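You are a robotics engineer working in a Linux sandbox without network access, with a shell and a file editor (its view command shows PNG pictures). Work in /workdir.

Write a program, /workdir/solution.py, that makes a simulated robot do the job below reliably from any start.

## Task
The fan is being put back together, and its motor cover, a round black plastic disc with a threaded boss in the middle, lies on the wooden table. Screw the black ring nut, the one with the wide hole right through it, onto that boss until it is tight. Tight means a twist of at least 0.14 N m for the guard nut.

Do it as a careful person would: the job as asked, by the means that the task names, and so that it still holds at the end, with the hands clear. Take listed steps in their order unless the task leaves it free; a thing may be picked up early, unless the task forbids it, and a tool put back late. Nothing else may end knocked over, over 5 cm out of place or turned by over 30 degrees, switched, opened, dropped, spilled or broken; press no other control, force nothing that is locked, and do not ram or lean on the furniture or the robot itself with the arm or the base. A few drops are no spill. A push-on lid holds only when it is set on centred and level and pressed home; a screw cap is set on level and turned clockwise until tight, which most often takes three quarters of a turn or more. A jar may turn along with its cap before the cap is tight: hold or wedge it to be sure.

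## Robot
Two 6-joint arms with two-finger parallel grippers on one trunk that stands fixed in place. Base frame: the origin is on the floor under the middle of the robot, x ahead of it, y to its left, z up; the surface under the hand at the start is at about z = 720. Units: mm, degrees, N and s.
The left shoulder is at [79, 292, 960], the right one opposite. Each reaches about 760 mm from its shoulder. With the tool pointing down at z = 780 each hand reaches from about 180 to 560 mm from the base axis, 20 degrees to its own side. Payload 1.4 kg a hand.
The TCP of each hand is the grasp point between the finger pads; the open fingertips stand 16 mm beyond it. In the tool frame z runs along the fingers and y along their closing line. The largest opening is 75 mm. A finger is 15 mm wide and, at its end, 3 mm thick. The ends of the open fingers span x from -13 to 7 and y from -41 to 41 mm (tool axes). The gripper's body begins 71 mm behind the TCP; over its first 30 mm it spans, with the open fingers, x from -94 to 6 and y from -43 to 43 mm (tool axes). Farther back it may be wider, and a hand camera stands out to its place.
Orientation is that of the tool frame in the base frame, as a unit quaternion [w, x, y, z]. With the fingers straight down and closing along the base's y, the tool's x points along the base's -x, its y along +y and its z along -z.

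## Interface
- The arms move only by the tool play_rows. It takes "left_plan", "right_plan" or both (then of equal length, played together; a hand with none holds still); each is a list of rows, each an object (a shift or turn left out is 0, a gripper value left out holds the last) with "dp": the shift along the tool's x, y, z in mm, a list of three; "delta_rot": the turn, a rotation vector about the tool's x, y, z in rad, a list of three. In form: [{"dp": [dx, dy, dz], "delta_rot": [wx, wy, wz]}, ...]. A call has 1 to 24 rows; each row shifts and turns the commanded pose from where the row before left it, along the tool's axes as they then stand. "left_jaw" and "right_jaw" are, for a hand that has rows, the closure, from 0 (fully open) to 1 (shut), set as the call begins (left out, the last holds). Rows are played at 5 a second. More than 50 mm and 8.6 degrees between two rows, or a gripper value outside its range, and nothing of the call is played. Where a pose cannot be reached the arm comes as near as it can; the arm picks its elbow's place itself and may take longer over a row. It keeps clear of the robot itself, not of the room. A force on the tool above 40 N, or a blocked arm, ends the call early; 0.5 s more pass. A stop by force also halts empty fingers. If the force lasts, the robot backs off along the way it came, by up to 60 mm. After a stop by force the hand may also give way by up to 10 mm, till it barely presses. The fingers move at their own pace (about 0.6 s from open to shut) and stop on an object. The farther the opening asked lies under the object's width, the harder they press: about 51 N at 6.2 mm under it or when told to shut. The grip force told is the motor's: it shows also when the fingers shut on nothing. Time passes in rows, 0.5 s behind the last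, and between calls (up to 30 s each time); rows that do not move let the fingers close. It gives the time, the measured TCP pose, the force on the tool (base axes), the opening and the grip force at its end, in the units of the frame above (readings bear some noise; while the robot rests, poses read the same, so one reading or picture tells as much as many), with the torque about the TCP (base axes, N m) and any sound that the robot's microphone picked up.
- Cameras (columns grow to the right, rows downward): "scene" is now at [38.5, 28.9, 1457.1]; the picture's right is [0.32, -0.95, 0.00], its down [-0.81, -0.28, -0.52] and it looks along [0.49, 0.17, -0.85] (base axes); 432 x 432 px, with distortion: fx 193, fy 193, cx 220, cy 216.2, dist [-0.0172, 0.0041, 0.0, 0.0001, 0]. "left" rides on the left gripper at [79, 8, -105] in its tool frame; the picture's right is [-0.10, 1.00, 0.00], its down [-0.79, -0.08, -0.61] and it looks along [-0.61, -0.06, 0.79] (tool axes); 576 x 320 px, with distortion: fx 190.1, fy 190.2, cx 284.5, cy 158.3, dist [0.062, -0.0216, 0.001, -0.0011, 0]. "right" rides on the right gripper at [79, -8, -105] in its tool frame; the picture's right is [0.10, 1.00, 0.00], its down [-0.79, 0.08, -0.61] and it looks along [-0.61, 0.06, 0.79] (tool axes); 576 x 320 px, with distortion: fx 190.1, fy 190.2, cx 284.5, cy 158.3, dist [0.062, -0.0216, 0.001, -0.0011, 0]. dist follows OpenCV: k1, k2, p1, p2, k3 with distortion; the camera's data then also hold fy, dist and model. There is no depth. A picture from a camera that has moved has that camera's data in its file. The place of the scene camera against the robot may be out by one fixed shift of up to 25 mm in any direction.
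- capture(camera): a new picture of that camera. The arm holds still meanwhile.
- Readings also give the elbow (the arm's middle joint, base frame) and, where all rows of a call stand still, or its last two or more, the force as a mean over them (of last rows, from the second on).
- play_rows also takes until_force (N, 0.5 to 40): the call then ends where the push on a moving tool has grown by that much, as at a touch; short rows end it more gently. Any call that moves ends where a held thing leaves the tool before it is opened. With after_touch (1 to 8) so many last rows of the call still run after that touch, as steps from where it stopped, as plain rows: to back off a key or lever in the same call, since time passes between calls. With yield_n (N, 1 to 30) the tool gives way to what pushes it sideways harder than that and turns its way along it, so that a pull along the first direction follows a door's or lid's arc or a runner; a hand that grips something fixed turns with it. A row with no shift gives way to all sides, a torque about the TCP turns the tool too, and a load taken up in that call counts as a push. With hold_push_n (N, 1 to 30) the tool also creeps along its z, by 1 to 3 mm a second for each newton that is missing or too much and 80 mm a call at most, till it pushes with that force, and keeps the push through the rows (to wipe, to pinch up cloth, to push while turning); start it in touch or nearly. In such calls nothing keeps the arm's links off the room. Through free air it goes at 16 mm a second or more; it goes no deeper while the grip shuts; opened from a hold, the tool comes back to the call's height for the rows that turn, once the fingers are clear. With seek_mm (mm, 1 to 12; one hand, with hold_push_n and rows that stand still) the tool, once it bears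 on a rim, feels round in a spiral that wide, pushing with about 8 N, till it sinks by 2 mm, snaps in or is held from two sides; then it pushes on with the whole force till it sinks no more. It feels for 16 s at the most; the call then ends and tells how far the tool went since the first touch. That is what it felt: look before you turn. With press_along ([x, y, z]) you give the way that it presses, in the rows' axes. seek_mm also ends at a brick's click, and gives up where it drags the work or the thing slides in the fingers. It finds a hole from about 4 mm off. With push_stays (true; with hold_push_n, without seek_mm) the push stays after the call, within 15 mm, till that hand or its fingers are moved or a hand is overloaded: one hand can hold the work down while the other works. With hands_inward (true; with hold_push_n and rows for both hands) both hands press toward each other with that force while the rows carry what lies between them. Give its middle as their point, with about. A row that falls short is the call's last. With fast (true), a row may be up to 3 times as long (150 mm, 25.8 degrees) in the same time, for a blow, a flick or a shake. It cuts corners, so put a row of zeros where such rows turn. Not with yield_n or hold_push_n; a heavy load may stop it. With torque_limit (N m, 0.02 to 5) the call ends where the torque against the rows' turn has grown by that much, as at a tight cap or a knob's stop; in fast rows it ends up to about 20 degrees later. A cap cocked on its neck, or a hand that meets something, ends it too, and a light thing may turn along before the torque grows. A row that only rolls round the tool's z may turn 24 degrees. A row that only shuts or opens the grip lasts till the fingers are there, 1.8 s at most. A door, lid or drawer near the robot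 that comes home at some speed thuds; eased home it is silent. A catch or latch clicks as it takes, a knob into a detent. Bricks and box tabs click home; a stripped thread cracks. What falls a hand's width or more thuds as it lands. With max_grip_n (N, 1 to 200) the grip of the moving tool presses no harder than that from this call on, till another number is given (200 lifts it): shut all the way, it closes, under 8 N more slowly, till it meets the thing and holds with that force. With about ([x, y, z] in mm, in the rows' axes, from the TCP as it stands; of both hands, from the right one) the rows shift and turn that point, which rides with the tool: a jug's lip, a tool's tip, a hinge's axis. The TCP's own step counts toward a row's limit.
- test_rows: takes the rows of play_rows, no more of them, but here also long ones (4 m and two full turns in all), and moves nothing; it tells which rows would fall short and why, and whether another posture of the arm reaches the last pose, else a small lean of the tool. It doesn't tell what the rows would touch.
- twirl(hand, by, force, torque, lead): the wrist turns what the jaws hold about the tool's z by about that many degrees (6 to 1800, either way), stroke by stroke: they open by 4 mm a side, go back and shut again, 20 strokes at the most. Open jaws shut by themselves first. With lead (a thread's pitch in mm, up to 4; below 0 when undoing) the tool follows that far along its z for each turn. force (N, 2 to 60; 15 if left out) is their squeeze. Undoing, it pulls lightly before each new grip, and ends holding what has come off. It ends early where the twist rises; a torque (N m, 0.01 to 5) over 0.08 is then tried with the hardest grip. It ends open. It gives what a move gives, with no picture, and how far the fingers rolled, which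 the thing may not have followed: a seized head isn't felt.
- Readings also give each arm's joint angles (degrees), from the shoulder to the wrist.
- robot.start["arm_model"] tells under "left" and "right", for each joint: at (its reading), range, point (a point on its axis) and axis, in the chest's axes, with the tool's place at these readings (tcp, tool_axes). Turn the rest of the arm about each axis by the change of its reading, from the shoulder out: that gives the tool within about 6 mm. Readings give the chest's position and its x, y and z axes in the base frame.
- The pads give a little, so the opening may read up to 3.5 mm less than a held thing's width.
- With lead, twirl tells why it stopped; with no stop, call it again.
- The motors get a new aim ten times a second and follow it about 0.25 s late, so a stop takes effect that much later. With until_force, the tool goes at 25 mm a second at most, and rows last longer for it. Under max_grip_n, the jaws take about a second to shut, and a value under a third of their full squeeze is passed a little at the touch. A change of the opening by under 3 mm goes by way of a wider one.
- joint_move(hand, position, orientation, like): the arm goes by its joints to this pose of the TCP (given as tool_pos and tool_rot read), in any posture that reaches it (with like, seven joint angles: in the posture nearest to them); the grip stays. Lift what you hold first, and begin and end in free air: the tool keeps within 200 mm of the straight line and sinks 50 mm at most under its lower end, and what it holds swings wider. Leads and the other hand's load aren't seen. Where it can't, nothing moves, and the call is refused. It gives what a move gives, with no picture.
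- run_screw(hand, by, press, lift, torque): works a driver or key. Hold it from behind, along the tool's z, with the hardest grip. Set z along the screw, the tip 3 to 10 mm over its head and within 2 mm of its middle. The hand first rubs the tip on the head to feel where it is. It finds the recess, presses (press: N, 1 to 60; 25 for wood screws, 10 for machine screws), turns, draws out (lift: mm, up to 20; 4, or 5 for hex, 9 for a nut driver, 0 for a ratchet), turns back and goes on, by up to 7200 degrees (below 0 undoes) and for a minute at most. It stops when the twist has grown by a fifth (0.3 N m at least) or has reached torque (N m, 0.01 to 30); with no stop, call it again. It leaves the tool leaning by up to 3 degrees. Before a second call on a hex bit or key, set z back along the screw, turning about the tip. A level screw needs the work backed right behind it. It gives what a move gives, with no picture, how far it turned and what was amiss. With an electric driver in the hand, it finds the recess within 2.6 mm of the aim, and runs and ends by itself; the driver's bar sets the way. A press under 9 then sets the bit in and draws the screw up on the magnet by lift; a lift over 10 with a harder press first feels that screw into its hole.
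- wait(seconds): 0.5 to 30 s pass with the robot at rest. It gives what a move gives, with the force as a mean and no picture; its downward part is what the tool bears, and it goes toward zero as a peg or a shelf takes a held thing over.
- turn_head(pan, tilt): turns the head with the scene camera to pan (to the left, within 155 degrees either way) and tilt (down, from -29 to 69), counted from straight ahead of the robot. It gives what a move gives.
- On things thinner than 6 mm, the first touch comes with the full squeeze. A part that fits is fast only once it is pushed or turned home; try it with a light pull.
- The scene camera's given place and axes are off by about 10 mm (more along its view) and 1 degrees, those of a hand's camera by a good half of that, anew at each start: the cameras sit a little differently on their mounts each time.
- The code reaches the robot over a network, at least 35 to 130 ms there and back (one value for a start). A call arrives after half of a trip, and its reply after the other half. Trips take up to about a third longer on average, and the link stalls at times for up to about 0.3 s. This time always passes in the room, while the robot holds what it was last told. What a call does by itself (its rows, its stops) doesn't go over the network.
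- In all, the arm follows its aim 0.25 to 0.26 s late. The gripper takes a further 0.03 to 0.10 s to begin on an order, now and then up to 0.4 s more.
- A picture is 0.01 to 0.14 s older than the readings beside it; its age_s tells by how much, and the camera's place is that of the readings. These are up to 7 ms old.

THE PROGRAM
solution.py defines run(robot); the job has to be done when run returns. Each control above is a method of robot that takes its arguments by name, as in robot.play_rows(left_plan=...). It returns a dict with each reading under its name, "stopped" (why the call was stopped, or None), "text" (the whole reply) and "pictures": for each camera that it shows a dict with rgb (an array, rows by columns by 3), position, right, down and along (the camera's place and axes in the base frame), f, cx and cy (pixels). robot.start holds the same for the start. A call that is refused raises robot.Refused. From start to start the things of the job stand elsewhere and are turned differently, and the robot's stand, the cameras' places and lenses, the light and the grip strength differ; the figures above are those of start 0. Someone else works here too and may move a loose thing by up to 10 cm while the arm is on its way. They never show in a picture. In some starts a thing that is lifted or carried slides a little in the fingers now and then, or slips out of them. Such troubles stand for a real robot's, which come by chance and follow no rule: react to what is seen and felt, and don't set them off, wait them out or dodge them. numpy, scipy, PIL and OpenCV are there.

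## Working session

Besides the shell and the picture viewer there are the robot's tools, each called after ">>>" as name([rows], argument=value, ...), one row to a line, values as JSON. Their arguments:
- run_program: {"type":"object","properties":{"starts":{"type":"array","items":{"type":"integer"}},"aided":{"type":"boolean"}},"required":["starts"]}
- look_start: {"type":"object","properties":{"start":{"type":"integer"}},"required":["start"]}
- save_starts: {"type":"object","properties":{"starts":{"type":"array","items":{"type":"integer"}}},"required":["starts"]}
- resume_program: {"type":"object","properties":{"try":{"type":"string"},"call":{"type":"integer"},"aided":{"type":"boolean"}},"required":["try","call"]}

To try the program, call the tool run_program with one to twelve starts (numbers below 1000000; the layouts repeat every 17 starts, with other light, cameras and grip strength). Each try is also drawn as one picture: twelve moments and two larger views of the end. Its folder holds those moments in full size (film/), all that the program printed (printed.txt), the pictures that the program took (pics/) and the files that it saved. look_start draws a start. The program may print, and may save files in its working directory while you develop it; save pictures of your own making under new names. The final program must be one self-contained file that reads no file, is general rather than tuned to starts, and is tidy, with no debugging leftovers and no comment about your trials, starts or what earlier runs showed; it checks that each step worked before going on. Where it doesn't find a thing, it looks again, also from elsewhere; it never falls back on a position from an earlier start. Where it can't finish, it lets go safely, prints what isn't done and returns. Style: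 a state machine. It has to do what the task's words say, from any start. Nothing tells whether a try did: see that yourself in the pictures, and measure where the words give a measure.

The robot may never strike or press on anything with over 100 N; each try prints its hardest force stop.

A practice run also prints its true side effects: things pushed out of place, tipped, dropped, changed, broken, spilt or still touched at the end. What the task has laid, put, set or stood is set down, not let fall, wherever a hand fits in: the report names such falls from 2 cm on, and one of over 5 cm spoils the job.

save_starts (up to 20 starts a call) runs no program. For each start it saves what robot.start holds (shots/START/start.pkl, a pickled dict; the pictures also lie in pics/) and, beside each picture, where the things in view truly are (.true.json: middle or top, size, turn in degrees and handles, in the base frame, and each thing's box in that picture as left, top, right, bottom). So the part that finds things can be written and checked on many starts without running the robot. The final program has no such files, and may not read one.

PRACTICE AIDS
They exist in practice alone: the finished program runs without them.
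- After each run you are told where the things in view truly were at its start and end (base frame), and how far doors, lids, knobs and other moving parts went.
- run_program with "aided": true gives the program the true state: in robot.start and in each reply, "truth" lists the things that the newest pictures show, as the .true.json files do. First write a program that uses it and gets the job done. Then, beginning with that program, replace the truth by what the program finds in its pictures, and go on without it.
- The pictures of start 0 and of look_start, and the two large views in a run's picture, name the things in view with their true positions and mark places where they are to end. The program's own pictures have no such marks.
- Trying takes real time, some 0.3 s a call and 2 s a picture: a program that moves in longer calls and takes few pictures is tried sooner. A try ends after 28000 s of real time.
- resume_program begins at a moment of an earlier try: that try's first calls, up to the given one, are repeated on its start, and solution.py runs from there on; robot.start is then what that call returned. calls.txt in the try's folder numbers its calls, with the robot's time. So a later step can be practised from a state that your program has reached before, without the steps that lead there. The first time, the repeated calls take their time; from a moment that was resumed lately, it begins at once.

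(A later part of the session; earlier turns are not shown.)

```bash
cd /workdir/dev && cat job.py
```

```text
class Setback(Exception):
    """A step did not end as it should have."""


class Arm:
    """One soft arm with its camera. Its aim runs ahead of the wanted pose by what sag, friction and load take."""

    STIFFNESS = np.array([80.0, 80.0, 80.0, 20.0, 10.0, 10.0])  # N m a radian
    FRICTION = np.radians([0.2, 0.65, 0.35, 0.3, 0.3, 0.25])

    def __init__(self, robot, side):
        self.robot, self.side = robot, side
        self.chain = Chain(robot.start, side)
        self.read(robot.start)
        self.camera_to_tool = View(robot.start["pictures"][side]).camera.inv() @ self.tool
        self.mount, self.mount_support = Pose(), 0.0
        self.aim = self.wanted = self.tool
        self.sag, self.lead, self.push = np.zeros(6), np.zeros(6), np.zeros(3)

    def read(self, reply):
        w, x, y, z = reply[f"{self.side}_tool_rot"]
        self.tool = Pose(reply[f"{self.side}_tool_pos"], Rotation.from_quat([x, y, z, w]).as_matrix())
        self.width = reply[f"{self.side}_width"]
        self.force = np.array(reply[f"{self.side}_force"])
        self.torque = np.array(reply[f"{self.side}_torque"])

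    @property
    def holds_nut(self):
        return 2 * NUT_BODY - 5 < self.width < 2 * NUT_RIB + 3

    def look(self):
        picture = self.robot.capture(camera=self.side)["pictures"][self.side]
        plain = View(picture)
        self.tool = plain.camera @ self.camera_to_tool
        if self.mount_support < 0.93 and not self.holds_nut:
            mount, support = plain.measure_mount(self.tool, self.width)
            if support > max(self.mount_support, 0.5):
                self.mount, self.mount_support = mount, support
        view = View(picture, self.mount)
        view.hide_fingers(self.tool, self.width)
        return view

    def angles_at(self, pose):
        angles = self.chain.solve(pose)
        if angles is None:
            raise Setback(f"a pose is out of the {self.side} arm's reach")
        return angles

    def aim_for(self, angles, push):
        tool, jacobian = self.chain.forward(angles)
        load = jacobian.T @ np.r_[push, np.cross(tool.R @ GRIP_POINT, push)] / 1000
        return self.chain.forward(angles + self.sag + self.lead + load / self.STIFFNESS)[0]

    def heading(self, pose):
        bearing = self.chain.bearing(pose.p)
        return bearing + wrap(heading_of(pose) - bearing)

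    def path(self, start, end, step, turn_step):
        """Poses on a straight way, the hand turning the way round that the wrist allows."""
        shift, swing = end.p - start.p, self.heading(end) - self.heading(start)
        tilt = rotvec((spin(swing) @ start.R).T @ end.R)
        turn = abs(swing) + np.degrees(np.linalg.norm(tilt))
        count = int(max(np.linalg.norm(shift) / step, turn / turn_step)) + 1
        return [Pose(start.p + share * shift, spin(share * swing) @ start.R @ rot(share * tilt))
                for share in np.arange(1, count + 1) / count]

    def plan(self, aims):
        steps = [before.inv() @ after for before, after in zip([self.aim] + aims, aims)]
        return {f"{self.side}_plan": [{"dp": s.p.tolist(), "delta_rot": rotvec(s.R).tolist()} for s in steps]}

    def take(self, reply, aim):
        """Read a move's reply, and raise if the move did not get to its aim."""
        self.read(reply)
        self.aim = aim
        trouble = reply["stopped"] or next((key for key in reply if "out of reach" in key), None)
        if trouble:
            self.break_off(trouble)

    def break_off(self, reason):
        """Take the measured pose and force as the new point of departure, and raise."""
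        self.wanted, self.sag, self.lead = self.tool, np.zeros(6), np.zeros(6)
        self.push = -UP * (self.force[2] if self.force[2] > 8 else 0)
        self.aim = self.aim_for(self.angles_at(self.tool), self.push)
        raise Setback(reason)

    def follow(self, path, push=None, **options):
        """Play a path of wanted poses, while the push changes evenly to the one given."""
        angles = [self.angles_at(pose) for pose in [self.wanted] + path]
        pushes = np.linspace(self.push, self.push if push is None else push, len(angles))
        aims = [self.aim]
        for before, now, force in zip(angles, angles[1:], pushes[1:]):
            self.lead = np.clip(self.lead + 4 * (now - before), -self.FRICTION, self.FRICTION)
            aims += self.path(aims[-1], self.aim_for(now, force), 48, 8.4)
        aims = aims[1:] + aims[-1:]
        self.wanted, self.push = path[-1], pushes[-1]
        for first in range(0, len(aims), 24):
            part = aims[first:first + 24]
            self.take(self.robot.play_rows(**self.plan(part), **options), part[-1])

    def learn_sag(self):
        angles = self.angles_at(self.wanted)
        sag = self.sag + 0.8 * (angles - self.angles_at(self.tool))
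        jacobian = self.chain.forward(angles)[1] * self.chain.WEIGHTS[:, None]
        self.sag = lsq_linear(jacobian, jacobian @ sag, bounds=(-0.05, 0.05)).x

    def move(self, target, step=25.0):
        self.follow(self.path(self.wanted, target, step, 7), np.zeros(3))
        if np.linalg.norm(self.tool.p - target.p) > 20:
            self.break_off(f"the {self.side} hand is held back")
        self.learn_sag()

    def glide(self, target, push):
        """Move slowly in touch with something, where a miss tells nothing about the sag."""
        self.follow(self.path(self.wanted, target, 1.5, 3), push)

    def travel(self, target):
        """Go by the joints from one pose in free air to another."""
        x, y, z, w = Rotation.from_matrix(target.R).as_quat().tolist()
        like = self.chain.all_joints(self.angles_at(target))
        self.take(self.robot.joint_move(hand=self.side, position=target.p.tolist(), orientation=[w, x, y, z],
                                        like=like), target)
        self.wanted, self.sag, self.lead = target, np.zeros(6), np.zeros(6)
        self.read(self.robot.wait(seconds=1.5))

    def press(self, push):
        self.follow([self.tool] * 4, push)

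    def lower(self):
        """Sink until what the hand holds rests on something."""
        while self.tool.p[2] < self.wanted.p[2] + 10 and self.wanted(GRIP_POINT)[2] > TABLE_Z - 10:
            self.glide(self.wanted.shifted(-6 * UP), np.zeros(3))
        self.press(-6 * UP)

    def shut(self):
        self.follow([self.wanted] * 5, **{f"{self.side}_jaw": 1.0})

    def let_go(self):
        if self.push.any():
            self.press(np.zeros(3))
        if self.width < 72:
            self.follow([self.wanted] * 4, **{f"{self.side}_jaw": 0.0})

    def park(self):
        """Let go, rise and go to where the arm hides little from the scene camera."""
        self.let_go()
        rise = TABLE_Z + 110 - self.tool.p[2]
        if rise > 15:
            self.move(self.tool.shifted(UP * min(rise, 40)), 12)
            self.move(self.lookout(self.wanted.p * (1, 1, 0) + UP * TABLE_Z, heading_of(self.wanted)))
        rest = grasp(np.r_[self.chain.points[0, :2], TABLE_Z] + (240, 0, 230), 0, 0)
        if np.linalg.norm(self.wanted.p - rest.p) > 1:
            self.travel(rest)

    def reaches(self, poses, pressing=()):
        """Whether the arm can take all these poses, and press down at those named."""
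        if min(self.chain.margin(pose) for pose in poses) < 3:
            return False
        aims = [self.aim_for(self.angles_at(pose), -UP * TURN_PUSH) for pose in pressing] + poses
        return "fall short" not in self.robot.test_rows(**self.plan(aims))["text"]

    def free_headings(self, cover, lean):
        """The longest unbroken run of headings at which the hand can work on the boss."""
        runs = [[]]
        for heading in self.chain.bearing(cover.p) + np.arange(-110, 111, 10):
            pose = cover @ grasp(UP * (ON_THREAD + 5), heading, lean)
            near, far = pose.shifted(-5 * AHEAD), pose.shifted(5 * AHEAD)
            if self.chain.margin(far) > 3 and self.reaches([near, near.shifted(UP * 40)], pressing=[near]):
                runs[-1].append(heading)
            else:
                runs.append([])
        return max(runs, key=len)

    def lookout(self, place, heading=None):
        """A pose in free air from which the hand's camera sees this place on the table."""
        bearing = self.chain.bearing(place)
        headings = bearing + np.array([0, 30, -30, 60, -60, 90, -90]) if heading is None else [heading]
        for short in (0, 40, 80, 120):
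            point = place + spin(bearing) @ (-short, 0, 105)
            for lean in LEANS:
                for pose in (grasp(point, each, lean) for each in headings):
                    if self.reaches([pose, pose.shifted(-10 * AHEAD)]):
                        return pose
        raise Setback(f"the {self.side} hand cannot get over the place")


# ---------------------------------------------------------------- the job

class Job:
    """A state machine: each state does one step, checks it, and returns the next state."""

    def __init__(self, robot):
        self.robot = robot
        self.arms = [Arm(robot, "right"), Arm(robot, "left")]
        self.fell_short = None  # The arm that last could not take the nut to the boss.
        self.cover = self.nut = None  # Where the working arm last saw them lying.
        self.held = None  # The nut's pose in the tool frame while it is carried.
        self.rest = None  # The nut's pose in the cover's frame while it is on the cover.
        self.touching = self.threaded = False  # Whether the held nut has met the boss, and the thread has taken.
        self.wood = None  # The brownness of the table in the working arm's camera.
        self.lean = self.headings = None  # How the hand can work on the boss.
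        self.planned_at = None  # Where the cover lay when these were chosen for the longest strokes.
        self.flats = 0.0  # A heading at which the pads come between the nut's ribs.
        self.twists = [0.08] * 4
        self.room_made = self.setbacks = 0

    def run(self):
        state = self.survey
        for _ in range(MAX_STEPS):
            try:
                state = state()
            except (Setback, self.robot.Refused) as trouble:
                print(f"Setback in {state.__name__}: {trouble}")
                self.setbacks += 1
                state = self.recover
            if state is None:
                return
            if self.setbacks >= MAX_SETBACKS:
                break
        self.give_up()

    # Seeing

    def see_nut(self, view, guess, span):
        nut, support, visible = view.measure_nut(guess, span)
        if support < 0.65 or visible < 0.3:
            raise Setback("the nut is not where it was expected")
        return nut

    def see_cover(self, span):
        """Measure the cover afresh, past the nut, and return the view."""
        view = self.arm.look()
        past = view.copy()
        if self.held:
            past.hide((self.arm.tool @ self.held)(cylinder(NUT_RIB + 1, 0, NUT_HEIGHT)))
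        elif self.rest and span < 20:
            past.hide((self.cover @ self.rest)(cylinder(NUT_RIB + 1, 0, NUT_HEIGHT)))
        cover, support, visible = past.measure_cover(self.cover, span)
        if support < 0.6 or visible < 0.2:
            raise Setback("the cover is not where it was expected")
        self.cover = cover
        return view

    def views_of_table(self):
        """Views of the work place: from the head first, then from either hand."""
        for pan, tilt in ((0, 60), (-25, 52), (25, 52)):
            self.robot.turn_head(pan=pan, tilt=tilt)
            yield View(self.robot.capture(camera="scene")["pictures"]["scene"])
        for arm in self.arms:
            arm.travel(grasp(WORK_CENTRE + (-60, 0.3 * arm.chain.points[0, 1], 200), 0, 7))
            view = arm.look()
            arm.park()
            yield view

    def nut_has_slid(self, view):
        """Check the held nut's outline against the table, and measure it afresh if it is off."""
        if not self.arm.holds_nut:
            raise Setback("the nut slipped out of the fingers")
        view.hide_cover(self.cover)
        expected = self.arm.tool @ self.held
        _, support, visible = view.fit(ribbed_nut_outline, expected, 0.01, (0.01, 0.01, 0.01), (2,))
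        if support > 0.7 or visible < 0.2:
            return False
        self.held = self.arm.tool.inv() @ self.see_nut(view, expected, 12)
        return True

    # Places and poses

    def nut_on_cover(self):
        """The held nut's place in the cover's frame."""
        return (self.cover.inv() @ self.arm.tool @ self.held).p

    def hold_over(self, place, point, heading):
        """The tool pose that holds the nut level at this point of place."""
        hand = self.held.inv()
        return place @ Pose(point, spin(heading - heading_of(hand))) @ hand

    def spare_places(self):
        """Places to put the nut down: on its way to the cover, then round the cover."""
        way = (self.nut.p - self.cover.p) * (1, 1, 0)
        offsets = [unit(way) * gap for gap in np.arange(np.linalg.norm(way), 110, -15)]
        offsets += [spin(angle) @ unit(way) * 135 for angle in range(0, 360, 40)]
        return [Pose(self.cover.p + offset) for offset in offsets]

    def relay_places(self):
        """Places where the nut can wait for the arm nearest to the cover, the easiest first."""
        taker = min(self.arms, key=lambda arm: arm.chain.distance(self.cover.p))

        def effort(place):
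            stretch = max(abs(arm.chain.distance(place.p) - EASY_REACH) for arm in (self.arm, taker))
            return stretch + 0.3 * np.linalg.norm(place.p - self.nut.p)

        return sorted(self.spare_places(), key=effort)

    def choose_grip(self):
        """Heading and lean for gripping the nut between its ribs, such that it can be taken as far as needed."""
        arm, nut = self.arm, self.nut
        bearing = arm.chain.bearing(nut.p)
        beyond = nut.shifted(spin(bearing) @ (6 * AHEAD))
        headings = sorted(range(-180, 181, 60), key=lambda heading: abs(heading + heading_of(nut) - bearing))[:3]
        grips = [(heading, lean) for lean, heading in product(LEANS, headings)
                 if arm.reaches([beyond @ grasp(UP * height, heading, lean) for height in (5, 58)])]
        if not grips:
            raise Setback("the nut is out of reach")
        for lean, alike in groupby(grips, key=lambda grip: grip[1]):
            if len(arm.free_headings(self.cover, lean)) >= 5:
                return next(alike)
        for place, (heading, lean) in product(self.relay_places(), grips):
            if arm.chain.margin(grasp(place.p + (8, 0, 50), arm.chain.bearing(place.p), lean)) > 3:
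                return heading, lean
        return grips[0]

    # States: fetching the nut

    def survey(self):
        for arm in sorted(self.arms, key=lambda arm: arm.tool.p[2]):
            arm.park()
        self.cover = self.nut = self.held = self.planned_at = None
< truncated lines 321-345 >
... arm.travel(arm.lookout(self.cover.p))
            self.see_cover(45)
        arm.travel(arm.lookout(self.nut.p))
        view = arm.look()
        self.nut = self.see_nut(view, self.nut, 45)
        self.wood = np.median(view.brownness(self.nut(cylinder(55, 0, 0))))
        return self.pick

    def pick(self):
        arm = self.arm
        heading, lean = self.choose_grip()
        for height, step, span in ((58, 15, 25), (34, 10, 10), (21, 6, 6), (9, 5, 6)):
            arm.move(self.nut @ grasp(UP * height, heading, lean), step)
            self.nut = self.see_nut(arm.look(), self.nut, span)
        arm.shut()
        if not arm.holds_nut:
            raise Setback("the fingers missed the nut")
        self.held = arm.tool.inv() @ self.nut
        arm.move(arm.wanted.shifted(UP * 27), 10)
        view = arm.look()
        self.held = arm.tool.inv() @ self.see_nut(view, arm.tool @ self.held, 9)
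        arm.move(self.hold_over(self.nut, UP * CARRY_HEIGHT, heading), 10)
        return self.carry

    def carry(self):
        """Bring the nut to the cover's side, check how it sits in the fingers, and lift it over the boss."""
        arm = self.arm
        self.lean = lean_of(self.held.inv())
        self.headings = arm.free_headings(self.cover, self.lean) if -10 < self.lean < max(LEANS) + 4 else []
        if len(self.headings) < 4:
            return self.hand_on
        heading = np.mean(self.headings)
        # From these sides the camera sees most of both outlines.
        sides = [spin(heading + angle) @ (90 * AHEAD) for angle in (-120, -90, -60, 60, 90, 120)]
        sides = [side for side in sorted(sides, key=lambda side: -side @ self.nut_on_cover())
                 if arm.reaches([self.hold_over(self.cover, side + UP * CARRY_HEIGHT, heading)])]
        if not sides:
            return self.hand_on
        arm.move(self.hold_over(self.cover, sides[0] + UP * CARRY_HEIGHT, heading))
        self.nut_has_slid(self.see_cover(25))
        for share in (0.7, 0):
            arm.move(self.hold_over(self.cover, share * sides[0] + UP * CARRY_HEIGHT, heading), 15)
            if self.nut_has_slid(self.see_cover(12)):
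                return self.carry
        return self.hook_on

    def hand_on(self):
        """The boss is out of reach with this grip: put the nut down nearer to it, to be fetched again."""
        self.fell_short = self.arm
        return self.put_down(self.relay_places())

    def put_down(self, places):
        """Set the held nut on the first of these places where the table is bare."""
        arm = self.arm
        lean = np.clip(lean_of(self.held.inv()), min(LEANS), max(LEANS))
        for place in places:
            over, down = (grasp(place.p + UP * (height + NUT_HEIGHT / 2), arm.chain.bearing(place.p), lean)
                          for height in (CARRY_HEIGHT, -15))
            if not arm.reaches([over, down]):
                continue
            arm.move(over)
            view = arm.look()
            view.hide((arm.tool @ self.held)(cylinder(NUT_RIB + 3, -3, NUT_HEIGHT)))
            ground = view.brownness(place(np.vstack([cylinder(radius, 0, 0) for radius in (15, 35, 55)])))
            if np.mean(ground > 0.6 * self.wood) > 0.9:
                arm.lower()
                self.held = None
                return self.survey
        raise Setback("there is no free place to put the nut down")

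    # States: setting the nut on

    def hook_on(self):
        """Tip the nut, lower its low side past the boss, and draw it home with a turning rub."""
        arm = self.arm
        heading = heading_of(self.cover.inv() @ arm.tool)

        def tipped(low, height, offset, turn):
            place = Pose(UP * height + low * offset, rot(np.cross(UP, low) * np.radians(HOOK_TILT)))
            return self.hold_over(self.cover @ place, np.zeros(3), heading + turn)

        sides = [low for low in (spin(heading + angle) @ AHEAD for angle in (0, 90, 180, 270))
                 if arm.reaches([tipped(low, height, 0, turn) for height, turn in product((40, 24), (-10, 10))])]
        if not sides:
            return self.hand_on
        low = sides[self.setbacks % len(sides)]
        self.touching = True
        for height in (40, 37):
            arm.move(tipped(low, height, 3, -10), 3)
            self.see_cover(12)
        arm.glide(tipped(low, 31, 3, -10), -self.cover.axis)
        self.see_cover(20)
        origin, rubs = self.cover.p, [(4, 10), (7, -10), (10, 10), (13, -10), (13, 10)]
        while self.nut_on_cover()[2] > HOOKED:
            if not rubs:
                raise Setback("the nut does not go over the boss")
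            draw, turn = rubs.pop(0)
            # A cover that comes along is already caught: draw less and press more.
            dragged = np.clip((origin - self.cover.p) @ low, 0, draw)
            arm.glide(tipped(low, 29, dragged - draw, turn), -(2 + 0.4 * dragged) * self.cover.axis)
            self.see_cover(20)
        return self.set_level

    def set_level(self):
        """Level the nut and lower it on to the start of the thread."""
        arm = self.arm
        heading = heading_of(self.cover.inv() @ arm.tool)
        for turn, push in ((0, 5), (-8, 8), (0, 10)):
            arm.glide(self.hold_over(self.cover, UP * ON_THREAD, heading + turn), -push * self.cover.axis)
            self.see_cover(20)
            if self.nut_on_cover()[2] < ON_THREAD + 2.5 and arm.holds_nut:
                self.held, self.rest, self.threaded = None, Pose(UP * ON_THREAD), True
                return self.turn
        raise Setback("the nut does not sink to the thread")

    # States: screwing

    def turn(self):
        """One stroke: press the nut down and turn it clockwise till the wrist runs out or the twist rises."""
        arm, cover, height = self.arm, self.cover, self.rest.p[2]
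        hand, push = cover.inv() @ arm.tool, -TURN_PUSH * cover.axis
        room = arm.heading(arm.tool) - self.headings[0]
        turned, tight = 0, False
        arm.press(push)
        while turned < room and not tight:
            rise = max(self.twists[-2:]) - np.median(self.twists)
            step = min(np.interp(rise, (0.05, 0.1, 0.2, 0.3), (15, 5, 2, 0.5)), room - turned + 0.1)
            if height < SEATED + 1:
                step = min(step, 2 + turned)
            angles = turned + step * np.array([1, 2, 3]) / 3
            arm.follow([cover @ Pose(-UP * PITCH * angle / 360, spin(-angle)) @ hand for angle in angles], push)
            if not arm.holds_nut:
                raise Setback("the fingers lost the nut")
            turned += step
            self.flats = heading_of(arm.tool) + (30 if arm.width > 2 * NUT_FLANGE else 0)
            self.twists.append(arm.torque @ cover.axis)
            tight = min(self.twists[-2:]) - np.median(self.twists) > TIGHT_TWIST
        arm.press(np.zeros(3))
        seen = self.see_cover(15).measure_nut_height(self.cover)
        height = seen or max(height - PITCH * turned / 360, SEATED)
        self.rest = Pose(UP * height)
        if height > ON_THREAD + 3 or (tight and height > SEATED + 1.5):
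            self.threaded = False
            raise Setback("the nut does not run down the thread")
        if tight:
            return self.finish
        if self.planned_at is None or np.linalg.norm(self.cover.p - self.planned_at) > 8:
            return self.choose_turning_arm
        return self.regrip

    def lift_off(self):
        self.arm.let_go()
        self.arm.move(self.arm.wanted.shifted(self.cover.axis * 30), 10)

    def choose_turning_arm(self):
        """Choose the arm and lean with the longest strokes, and bring that hand over the boss."""
        best = (None, None, [])
        for lean, arm in product(LEANS, sorted(self.arms, key=lambda arm: arm is not self.arm)):
            # An upright hand cannot see how high the nut sits, so it is the last choice.
            if len(best[2]) >= (13 if lean > 10 else 8):
                break
            headings = arm.free_headings(self.cover, lean)
            if len(headings) > len(best[2]):
                best = (arm, lean, headings)
        arm, self.lean, self.headings = best
        if len(self.headings) < 8 and self.arm.holds_nut and self.room_made < 30:
            return self.make_room
        if len(self.headings) < 4:
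            raise Setback("no hand has room to turn the nut")
        if self.arm.holds_nut and arm is self.arm:
            self.lift_off()
        else:
            self.arm.park()
            self.arm = arm
            arm.travel(arm.lookout(self.cover.p, np.mean(self.headings)))
            self.see_cover(45)
            self.headings = arm.free_headings(self.cover, self.lean)
        self.planned_at = self.cover.p
        return self.regrip if len(self.headings) >= 4 else self.choose_turning_arm

    def make_room(self):
        """Slide the cover a little, by its nut, towards the middle of the work place."""
        self.room_made += 15
        shift = self.cover.R @ (15 * unit((WORK_CENTRE - self.cover.p) * (1, 1, 0)))
        self.arm.move(self.arm.wanted.shifted(shift), 4)
        self.cover = self.cover.shifted(shift)
        self.see_cover(15)
        return self.choose_turning_arm

    def grip_pose(self, above, heading, lean):
        """A tool pose over the nut on the cover; a tilted nut is gripped deeper."""
        middle = self.rest(UP * NUT_HEIGHT / 2)
        deeper = min(angle_between(self.rest.axis, UP) / 4, 7)
        return self.cover @ grasp(middle + UP * (above - deeper), heading, lean)

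    def grip_on_cover(self, heading, lean):
        """Come down on the nut where it is on the cover, guided by the cover's outline, and grip it."""
        arm = self.arm
        for above, step, look in ((30, 20, True), (19, 5, not self.threaded), (10, 5, True), (1, 5, False)):
            arm.move(self.grip_pose(above, heading, lean), step)
            if look:
                view = self.see_cover(15)
                if np.linalg.norm(self.rest.p[:2]) > COVER_RIM - NUT_HOLE:
                    view.hide_cover(self.cover)
                    with suppress(Setback):
                        self.rest = self.cover.inv() @ self.see_nut(view, self.cover @ self.rest, 9)
        arm.shut()
        if not arm.holds_nut:
            self.threaded = False
            raise Setback("the fingers missed the nut on the cover")
        self.see_cover(10)

    def regrip(self):
        """Let go, swing back over the nut and take it again between its ribs."""
        if self.arm.holds_nut:
            self.lift_off()
        first, last = self.headings[0], self.headings[-1] + 2
        heading = last - (last - self.flats) % 60
        self.grip_on_cover(heading if heading > first + 20 else last, self.lean)
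        return self.turn

    def finish(self):
        self.lift_off()
        self.arm.park()
        print("Done: the nut is screwed down tight on the cover.")

    # States: after a setback

    def recover(self):
        """Get the hand empty without dropping or dragging anything, and start afresh."""
        if not (self.held and self.arm.holds_nut):
            return self.survey
        if not self.touching:
            return self.put_down(self.spare_places())
        return self.back_away if self.nut_on_cover()[2] > HOOKED else self.survey

    def back_away(self):
        """Lift the nut off the cover for a new try, or set it back if the cover comes along."""
        arm, before = self.arm, self.nut_on_cover()[2]
        lift = max(CARRY_HEIGHT + 3 - before, 14)
        arm.press(np.zeros(3))
        for _ in range(2):
            arm.move(arm.wanted.shifted(UP * lift / 2), 3)
        self.touching = False
        self.see_cover(25)
        if self.nut_on_cover()[2] > before + lift / 2:
            return self.carry
        arm.lower()
        self.held = None
        return self.survey

    def search_cover(self):
        """The nut is not on the bare table: look across the cover, from low down, for its outline."""
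        choices = [(arm, arm.free_headings(self.cover, lean)) for arm, lean in product(self.arms, (LOW_LEAN, 10))]
        self.arm, headings = max(choices, key=lambda choice: len(choice[1]))
        if not headings:
            raise Setback("no hand can look across the cover")
        arm = self.arm
        arm.travel(arm.lookout(self.cover.p, np.mean(headings)))
        view = self.see_cover(45)
        self.wood = np.median(view.brownness(self.cover(cylinder(80, 0, 0))))
        rests = resting_poses()
        ratings = view.rate_rests(self.cover, rests)
        for heading in np.linspace(headings[0], headings[-1], 4):
            for lean in range(LOW_LEAN, 9, -5):
                pose = self.cover @ grasp(UP * (COVER_HEIGHT + NUT_RIB), heading, lean)
                if arm.reaches([pose, pose.shifted(-8 * AHEAD)]):
                    with suppress(Setback):
                        arm.move(pose)
                        ratings += self.see_cover(20).rate_rests(self.cover, rests)
                    break
        if ratings.max() < 10:
            raise Setback("the nut is nowhere to be seen")
        self.rest = rests[ratings.argmax()]
        self.threaded = np.linalg.norm(self.rest.p[:2]) < 0.3
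        return self.choose_turning_arm if self.threaded else self.pick_off_cover

    def pick_off_cover(self):
        """Grip the tilted nut across its slope, as nearly along its axis as the arm allows."""
        arm, outward = self.arm, heading_of(self.rest)

        def awkwardness(grip):
            off = wrap(grip[0] - outward)
            skew = lean_of(self.rest.inv() @ grasp(self.rest.p, *grip)) - LEANS[0]
            # Facing inward, the camera sees a nut near the rim against the black cover.
            blind = np.linalg.norm(self.rest.p[:2]) if abs(off) > 90 else 0
            return abs(skew) + 2 * abs(wrap(off, 180)) + 3 * max(blind - 35, 0)

        for grip in sorted(product(outward + np.array([0, 180, 30, -30, 150, -150]), LEANS), key=awkwardness):
            over = self.grip_pose(65 - self.rest.p[2], *grip)
            if arm.reaches([self.grip_pose(0, *grip).shifted(6 * AHEAD), over]):
                arm.move(over)
                self.see_cover(15)
                self.grip_on_cover(*grip)
                self.nut, self.rest = self.cover @ self.rest, None
                self.held = arm.tool.inv() @ self.nut
                return self.back_away
        raise Setback("the nut cannot be gripped where it lies")

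    def give_up(self):
        """Set down what is held, clear the hands away, and tell what is left to do."""
        if self.held and self.arm.holds_nut:
            with suppress(Setback, self.robot.Refused):
                self.arm.lower()
        for arm in self.arms:
            with suppress(Setback, self.robot.Refused):
                arm.park()
        print("Not done: the nut is", "on the boss, but not tight." if self.threaded else "not screwed on the boss.")


def run(robot):
    Job(robot).run()
```

```bash
cd /workdir/dev && cat mk.sh ed.py debug.py fault.py f_a.py sm.py; ls; ls ..
```

```text
#!/bin/bash
cd /workdir/dev; if [ "$1" = final ]; then cat core.py job.py > ../solution.py; else cat core.py job.py debug.py > ../solution.py; fi; cat core.py job.py > full.py; python3 -c "import ast;ast.parse(open('/workdir/solution.py').read())"
class F:
    def __init__(s,n): s.n=n; s.t=open(n).read()
    def sub(s,a,b):
        assert s.t.count(a)==1,(s.t.count(a),a)
        s.t=s.t.replace(a,b); open(s.n,'w').write(s.t)
    def between(s,a,b,new):
        i=s.t.index(a); k=s.t.index(b,i); s.t=s.t[:i]+new+s.t[k:]; open(s.n,'w').write(s.t)
c,j=F('/workdir/dev/core.py'),F('/workdir/dev/job.py')


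# ================= DEBUG
import pickle, time, traceback
np.set_printoptions(precision=1, suppress=True, linewidth=220)
DBG = {'truth': {}, 'last': {}, 'log': []}
class Rec:
    def __init__(s, r):
        s.r = r; s.start = r.start; s.Refused = r.Refused; s.note('start', {}, r.start)
    def note(s, n, kw, o):
        for t in o.get('truth', []) or []: DBG['truth'][t['name']] = t
        if 'right_tool_pos' in o: DBG['last'] = o
        if n != 'test_rows': DBG['log'].append((n, kw, dict(o)))
        DBG['n'] = DBG.get('n', -1) + 1
        extra = [l for l in o['text'].split('\n') if n in ('play_rows', 'joint_move') and not l.startswith(('time', 'left_', 'right_', 'chest', 'head', 'left joints allow', 'right joints allow', 'truth'))]
        if extra: print('   !!', extra)
        return o
    def __getattr__(s, n):
        return lambda **kw: s.note(n, kw, getattr(s.r, n)(**kw))
def tr():
    T = DBG['truth']
    return 'TRUE ' + ' '.join('%s y%d t%d' % (np.array(T[n]['centre']).astype(int), T[n]['yaw'], T[n].get('tilt', 0)) for n in ('guard nut', 'motor cover') if n in T) if T else ''
def fp(P): return '%s %s h%.0f' % (P.p, np.degrees(P.axis[:2]), heading_of(P))
def spy(cls, name, after=None, before=None):
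    f = getattr(cls, name)
    def g(self, *a, **k):
        if before: before(self, *a, **k)
        r = f(self, *a, **k)
        if after: after(self, r, *a, **k)
        return r
    g.__name__ = name; setattr(cls, name, g)
def p_follow(a, r, path, *x, **k):
    o = DBG['last']; h = a.side
    print('   #%d mv' % DBG['n'], h[0], o['time_s'], a.tool(GRIP_POINT), 'hd %.0f' % heading_of(a.tool), 'e', a.tool.p - a.wanted.p, np.degrees(rotvec(a.tool.R @ a.wanted.R.T)), 'F', o[h + '_force'], 'Tz', o[h + '_torque'][2], 'w', a.width)
spy(Arm, 'follow', p_follow); spy(Arm, 'travel', p_follow)
def p_cover(v, r, *a, **k):
    j = DBG['job']; c = r[0]; rel = c.inv() @ j.arm.tool
    print('   #%d cover' % DBG['n'], fp(c), 's%.2f v%.2f' % r[1:], 'NUT ' + fp(rel @ j.held) if j.held is not None else 'GRIP %s' % rel(GRIP_POINT), tr())
spy(View, 'measure_cover', p_cover)
def p_nut(v, r, *a, **k):
    j = DBG['job']; h = r[0].inv() @ j.arm.tool; h = Pose(R=spin(-heading_of(h))) @ h
    print('   #%d nut' % DBG['n'], fp(r[0]), 's%.2f v%.2f' % r[1:], 'grip', h(GRIP_POINT), 'lean %.1f roll %.1f' % (np.degrees(np.arcsin(h.axis[0])), np.degrees(h.R[2, 1])), tr())
spy(View, 'measure_nut', p_nut)
spy(View, 'measure_mount', lambda v, r, *a: print('   mount', r[0].p, np.degrees(rotvec(r[0].R)), '%.2f' % r[1]))
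spy(View, 'measure_nut_height', lambda v, r, *a: print('   height', r, tr()))
spy(View, 'spot', lambda v, r, *a: print('   spot', r and r.p))
spy(Arm, 'free_headings', lambda a, r, c, lean: print('   free', a.side, '%.0f' % lean, np.array(r[:1] + r[-1:])))
STATES = [n for n in 'survey inspect_parts pick carry hook_on set_level turn make_room choose_turning_arm regrip finish hand_on recover give_up put_down back_away search_cover pick_off_cover'.split() if hasattr(Job, n)]
for n in STATES: spy(Job, n, None, lambda j, *a, n=n: print('==', n, j.arm.side, DBG['last'].get('time_s'), 'cpu %.0f' % time.process_time()))
spy(Job, 'search_cover', lambda j, r: print('   rest', j.rest(UP * 7.75), 'tilt %.0f' % angle_between(j.rest.axis, UP), tr()))
spy(View, 'rate_rests', lambda v, r, *a: print('   rated %.1f' % r.max()))
def run(robot):
    try:
        DBG['job'] = Job(Rec(robot)); DBG['job'].run()
    except Exception: traceback.print_exc(file=__import__('sys').stdout)
    pickle.dump([(n, kw, {k: v for k, v in o.items() if k != 'text'}) for n, kw, o in DBG['log']], open('log.pkl', 'wb'))
    print((' ' * 99 + '\n') * 25)

# ================= FAULTS
import os, re
START = int(re.findall(r'\d+', os.getcwd())[-1])
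def once(name, fn):
    f = getattr(Job, name); done = []
    def g(self, *a):
        if not done:
            done.append(1); print('FAULT at', name, FAULTS[START][1:]); fn(self)
        return f(self, *a)
    g.__name__ = name; setattr(Job, name, g)
def drop(d, az):
    def fn(self):
        arm = self.arm; heading = heading_of(self.cover.inv() @ arm.tool)
        if d is not None:
            for _ in range(2): arm.move(self.hold_over(self.cover, spin(heading + az) @ AHEAD * d + UP * 41, heading), 10)
        arm.follow([arm.wanted] * 4, **{arm.side + '_jaw': 0.0})
        arm.break_off('injected drop')
    return fn
def slide(dx, dz, ry):
    def fn(self):
        self.held = Pose((dx, 0, dz)) @ Pose(GRIP_POINT, rot([0, np.radians(ry), 0])) @ Pose(-GRIP_POINT) @ self.held
    return fn
def moved(what, dx, dy):
    def fn(self): setattr(self, what, getattr(self, what).shifted((dx, dy, 0)))
    return fn
def forget():
    def fn(self):
        self.threaded = False; raise Setback('injected forget')
    return fn
def quit_():
    def fn(self):
        self.setbacks = 50; raise Setback('injected quit')
    return fn
def install():
    if START in FAULTS:
        name, kind, *args = FAULTS[START]; once(name, globals()[kind](*args))
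    if SHORT:
        f = Job.regrip; n = []
        def g(self):
            n.append(1)
            if len(n) > SHORT: self.arm.park(); print('short end'); return None
            return f(self)
        g.__name__ = 'regrip'; Job.regrip = g
SHORT = 0.5
FAULTS = {1: ('hook_on', 'slide', 0, -3, 0), 3: ('hook_on', 'slide', -6, -3, 0), 6: ('set_level', 'slide', 0, -7, 0), 14: ('set_level', 'slide', 0, -3, 8),
          12: ('hook_on', 'slide', 0, -6, 0), 4: ('set_level', 'slide', 0, 0, -8), 5: ('hook_on', 'slide', 6, -2, -6),
          7: ('carry', 'moved', 'cover', -60, 20), 8: ('carry', 'moved', 'cover', 70, -60), 11: ('carry', 'moved', 'cover', -90, 40), 10: ('set_level', 'slide', 4, 3, 6)}
install()
import sys,glob,re
for d in sorted(glob.glob('/workdir/runs/%s_start*'%sys.argv[1]),key=lambda d:int(d.split('start')[1])):
    L=[l.rstrip() for l in open(d+'/printed.txt') if l.strip()]
    out=[];n=0;tz=[];cur=''
    for l in L:
        if l.startswith('=='):
            if cur in ('hook_on','set_level'): out[-1]+='(%d)'%n
            w=l.split();cur=w[1];n=0
            out.append({'regrip':'r','turn':'T','choose_turning_arm':'cta','inspect_parts':'ins','survey':'sv','pick':'pick-'+w[2][0]}.get(cur,cur))
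        elif ' mv ' in l:
            n+=1
            if cur=='turn': tz.append(float(re.search(r'Tz (\S+)',l)[1]))
        elif not l.startswith('  '): out.append('<'+l.replace('Setback in ','')[:70]+'>')
        elif '!!' in l and 'sound' in l: out.append('{'+l.strip()[3:120]+'}')
    hs=[l.split()[1] for l in L if l.startswith('   height')]
    s=int(d.split('start')[1])
    print(s,'L%d'%(s%17),' '.join(out).replace('r T','rT'),'tz',tz[-4:],'h',hs[:1],hs[-1:],'mount',[l.split()[-1] for l in L if l.startswith('   mount')][:5])
aim.txt
c1.py
c2.py
c3.py
core.py
core_v2.py
d1.py
d2.py
d3.py
debug.py
drop.py
e1.py
e3.py
ed.py
exp.py
f1.py
f2.py
f3.py
f4.py
f_a.py
fault.py
full.py
h1.py
hk.sh
job.py
job_v1.py
job_v2.py
job_x.py
k1.py
kin.py
lg.py
lib0.py
mk.sh
mont.py
quick.py
s1.py
s2.py
sm.py
so.sh
start0.txt
t1.py
t2.py
v1.py
vis0.py
dev
pics
runs
shots
solution.py
start0
```

```bash
cd /workdir/dev && sed -n 315,352p job.py; cat lg.py; ls ../runs | tail -15
```

```text
    # States: fetching the nut

    def survey(self):
        for arm in sorted(self.arms, key=lambda arm: arm.tool.p[2]):
            arm.park()
        self.cover = self.nut = self.held = self.planned_at = None
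        self.touching = False
        if not self.threaded:
            self.rest = None
        for view in self.views_of_table():
            self.cover = self.cover or view.spot_cover()
            if self.cover and self.threaded:
                return self.choose_turning_arm
            self.nut = self.nut or view.spot_nut()
            if self.cover and self.nut:
                return self.inspect_parts
        if not self.cover:
            raise Setback("the cover is nowhere to be seen")
        return self.search_cover

    def inspect_parts(self):
        """Choose the arm that fetches the nut, and let it look at both parts from close by."""
        def effort(arm):
            to_nut, to_cover = arm.chain.distance(self.nut.p), arm.chain.distance(self.cover.p)
            if max(to_nut, to_cover) > REACH:
                return 2000 + to_nut
            return max(to_nut, to_cover) + 0.3 * to_cover + 500 * (arm is self.fell_short)

        self.arm = arm = min(self.arms, key=effort)
        if arm.chain.distance(self.cover.p) < REACH + 40:
            arm.travel(arm.lookout(self.cover.p))
            self.see_cover(45)
        arm.travel(arm.lookout(self.nut.p))
        view = arm.look()
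        self.nut = self.see_nut(view, self.nut, 45)
        self.wood = np.median(view.brownness(self.nut(cylinder(55, 0, 0))))
        return self.pick

from full import *
import pickle,re
from vis0 import show,grid
np.set_printoptions(precision=2,suppress=True,linewidth=190)
def load(run):
    """pictures by call number: dict n -> (side, picture, tool, width, truth); mounts by side"""
    d='/workdir/runs/'+run; log=pickle.load(open(d+'/log.pkl','rb'))
    nums=[0]+[int(re.match(r'\s*(\d+)',l)[1]) for l in open(d+'/calls.txt') if re.match(r'\s*\d+',l) and 'test_rows' not in l]
    nums=nums[-len(log):] if len(nums)>len(log) else nums
    out={}
    for n,(name,kw,o) in zip(nums,log):
        if 'right_tool_pos' in o: last=o
        if name=='capture':
            s=kw['camera']; T=w=None
            if s!='scene':
                st=log[0][2]; q=st[s+'_tool_rot']; T=Pose(st[s+'_tool_pos'],Rotation.from_quat(q[1:]+q[:1]).as_matrix()); w=last[s+'_width']
                T=View(o['pictures'][s]).camera@View(st['pictures'][s]).camera.inv()@T
            out[n]=(s,o['pictures'][s],T,w,{t['name']:t for t in o.get('truth',[]) or []})
    mounts={'scene':(Pose(),1)}
    for n,(s,p,T,w,t) in out.items():
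        if mounts.get(s,(0,0))[1]<.93 and w>70:
            m=View(p).measure_mount(T,w)
            if m[1]>mounts.get(s,(0,0))[1]: mounts[s]=m
    def view(n):
        s,p,T,w,t=out[n]; v=View(p,mounts[s][0])
        if T: v.hide_fingers(T,w)
        v.tool,v.truth=T,t; return v
    view.out=out
    return view
def ov(v,P,outline=ribbed_nut_outline,col=(255,0,0)): return (v.project(P(outline(P.inv()(v.camera.p))[0])),col)
def fp(P): return '%s %s h%.0f' % (P.p, np.degrees(P.axis[:2]), heading_of(P))
023_start7
023_start8
023_start9
024_start1
024_start10
024_start11
024_start12
024_start14
024_start3
024_start4
024_start5
024_start6
024_start7
024_start8
024_start9
```

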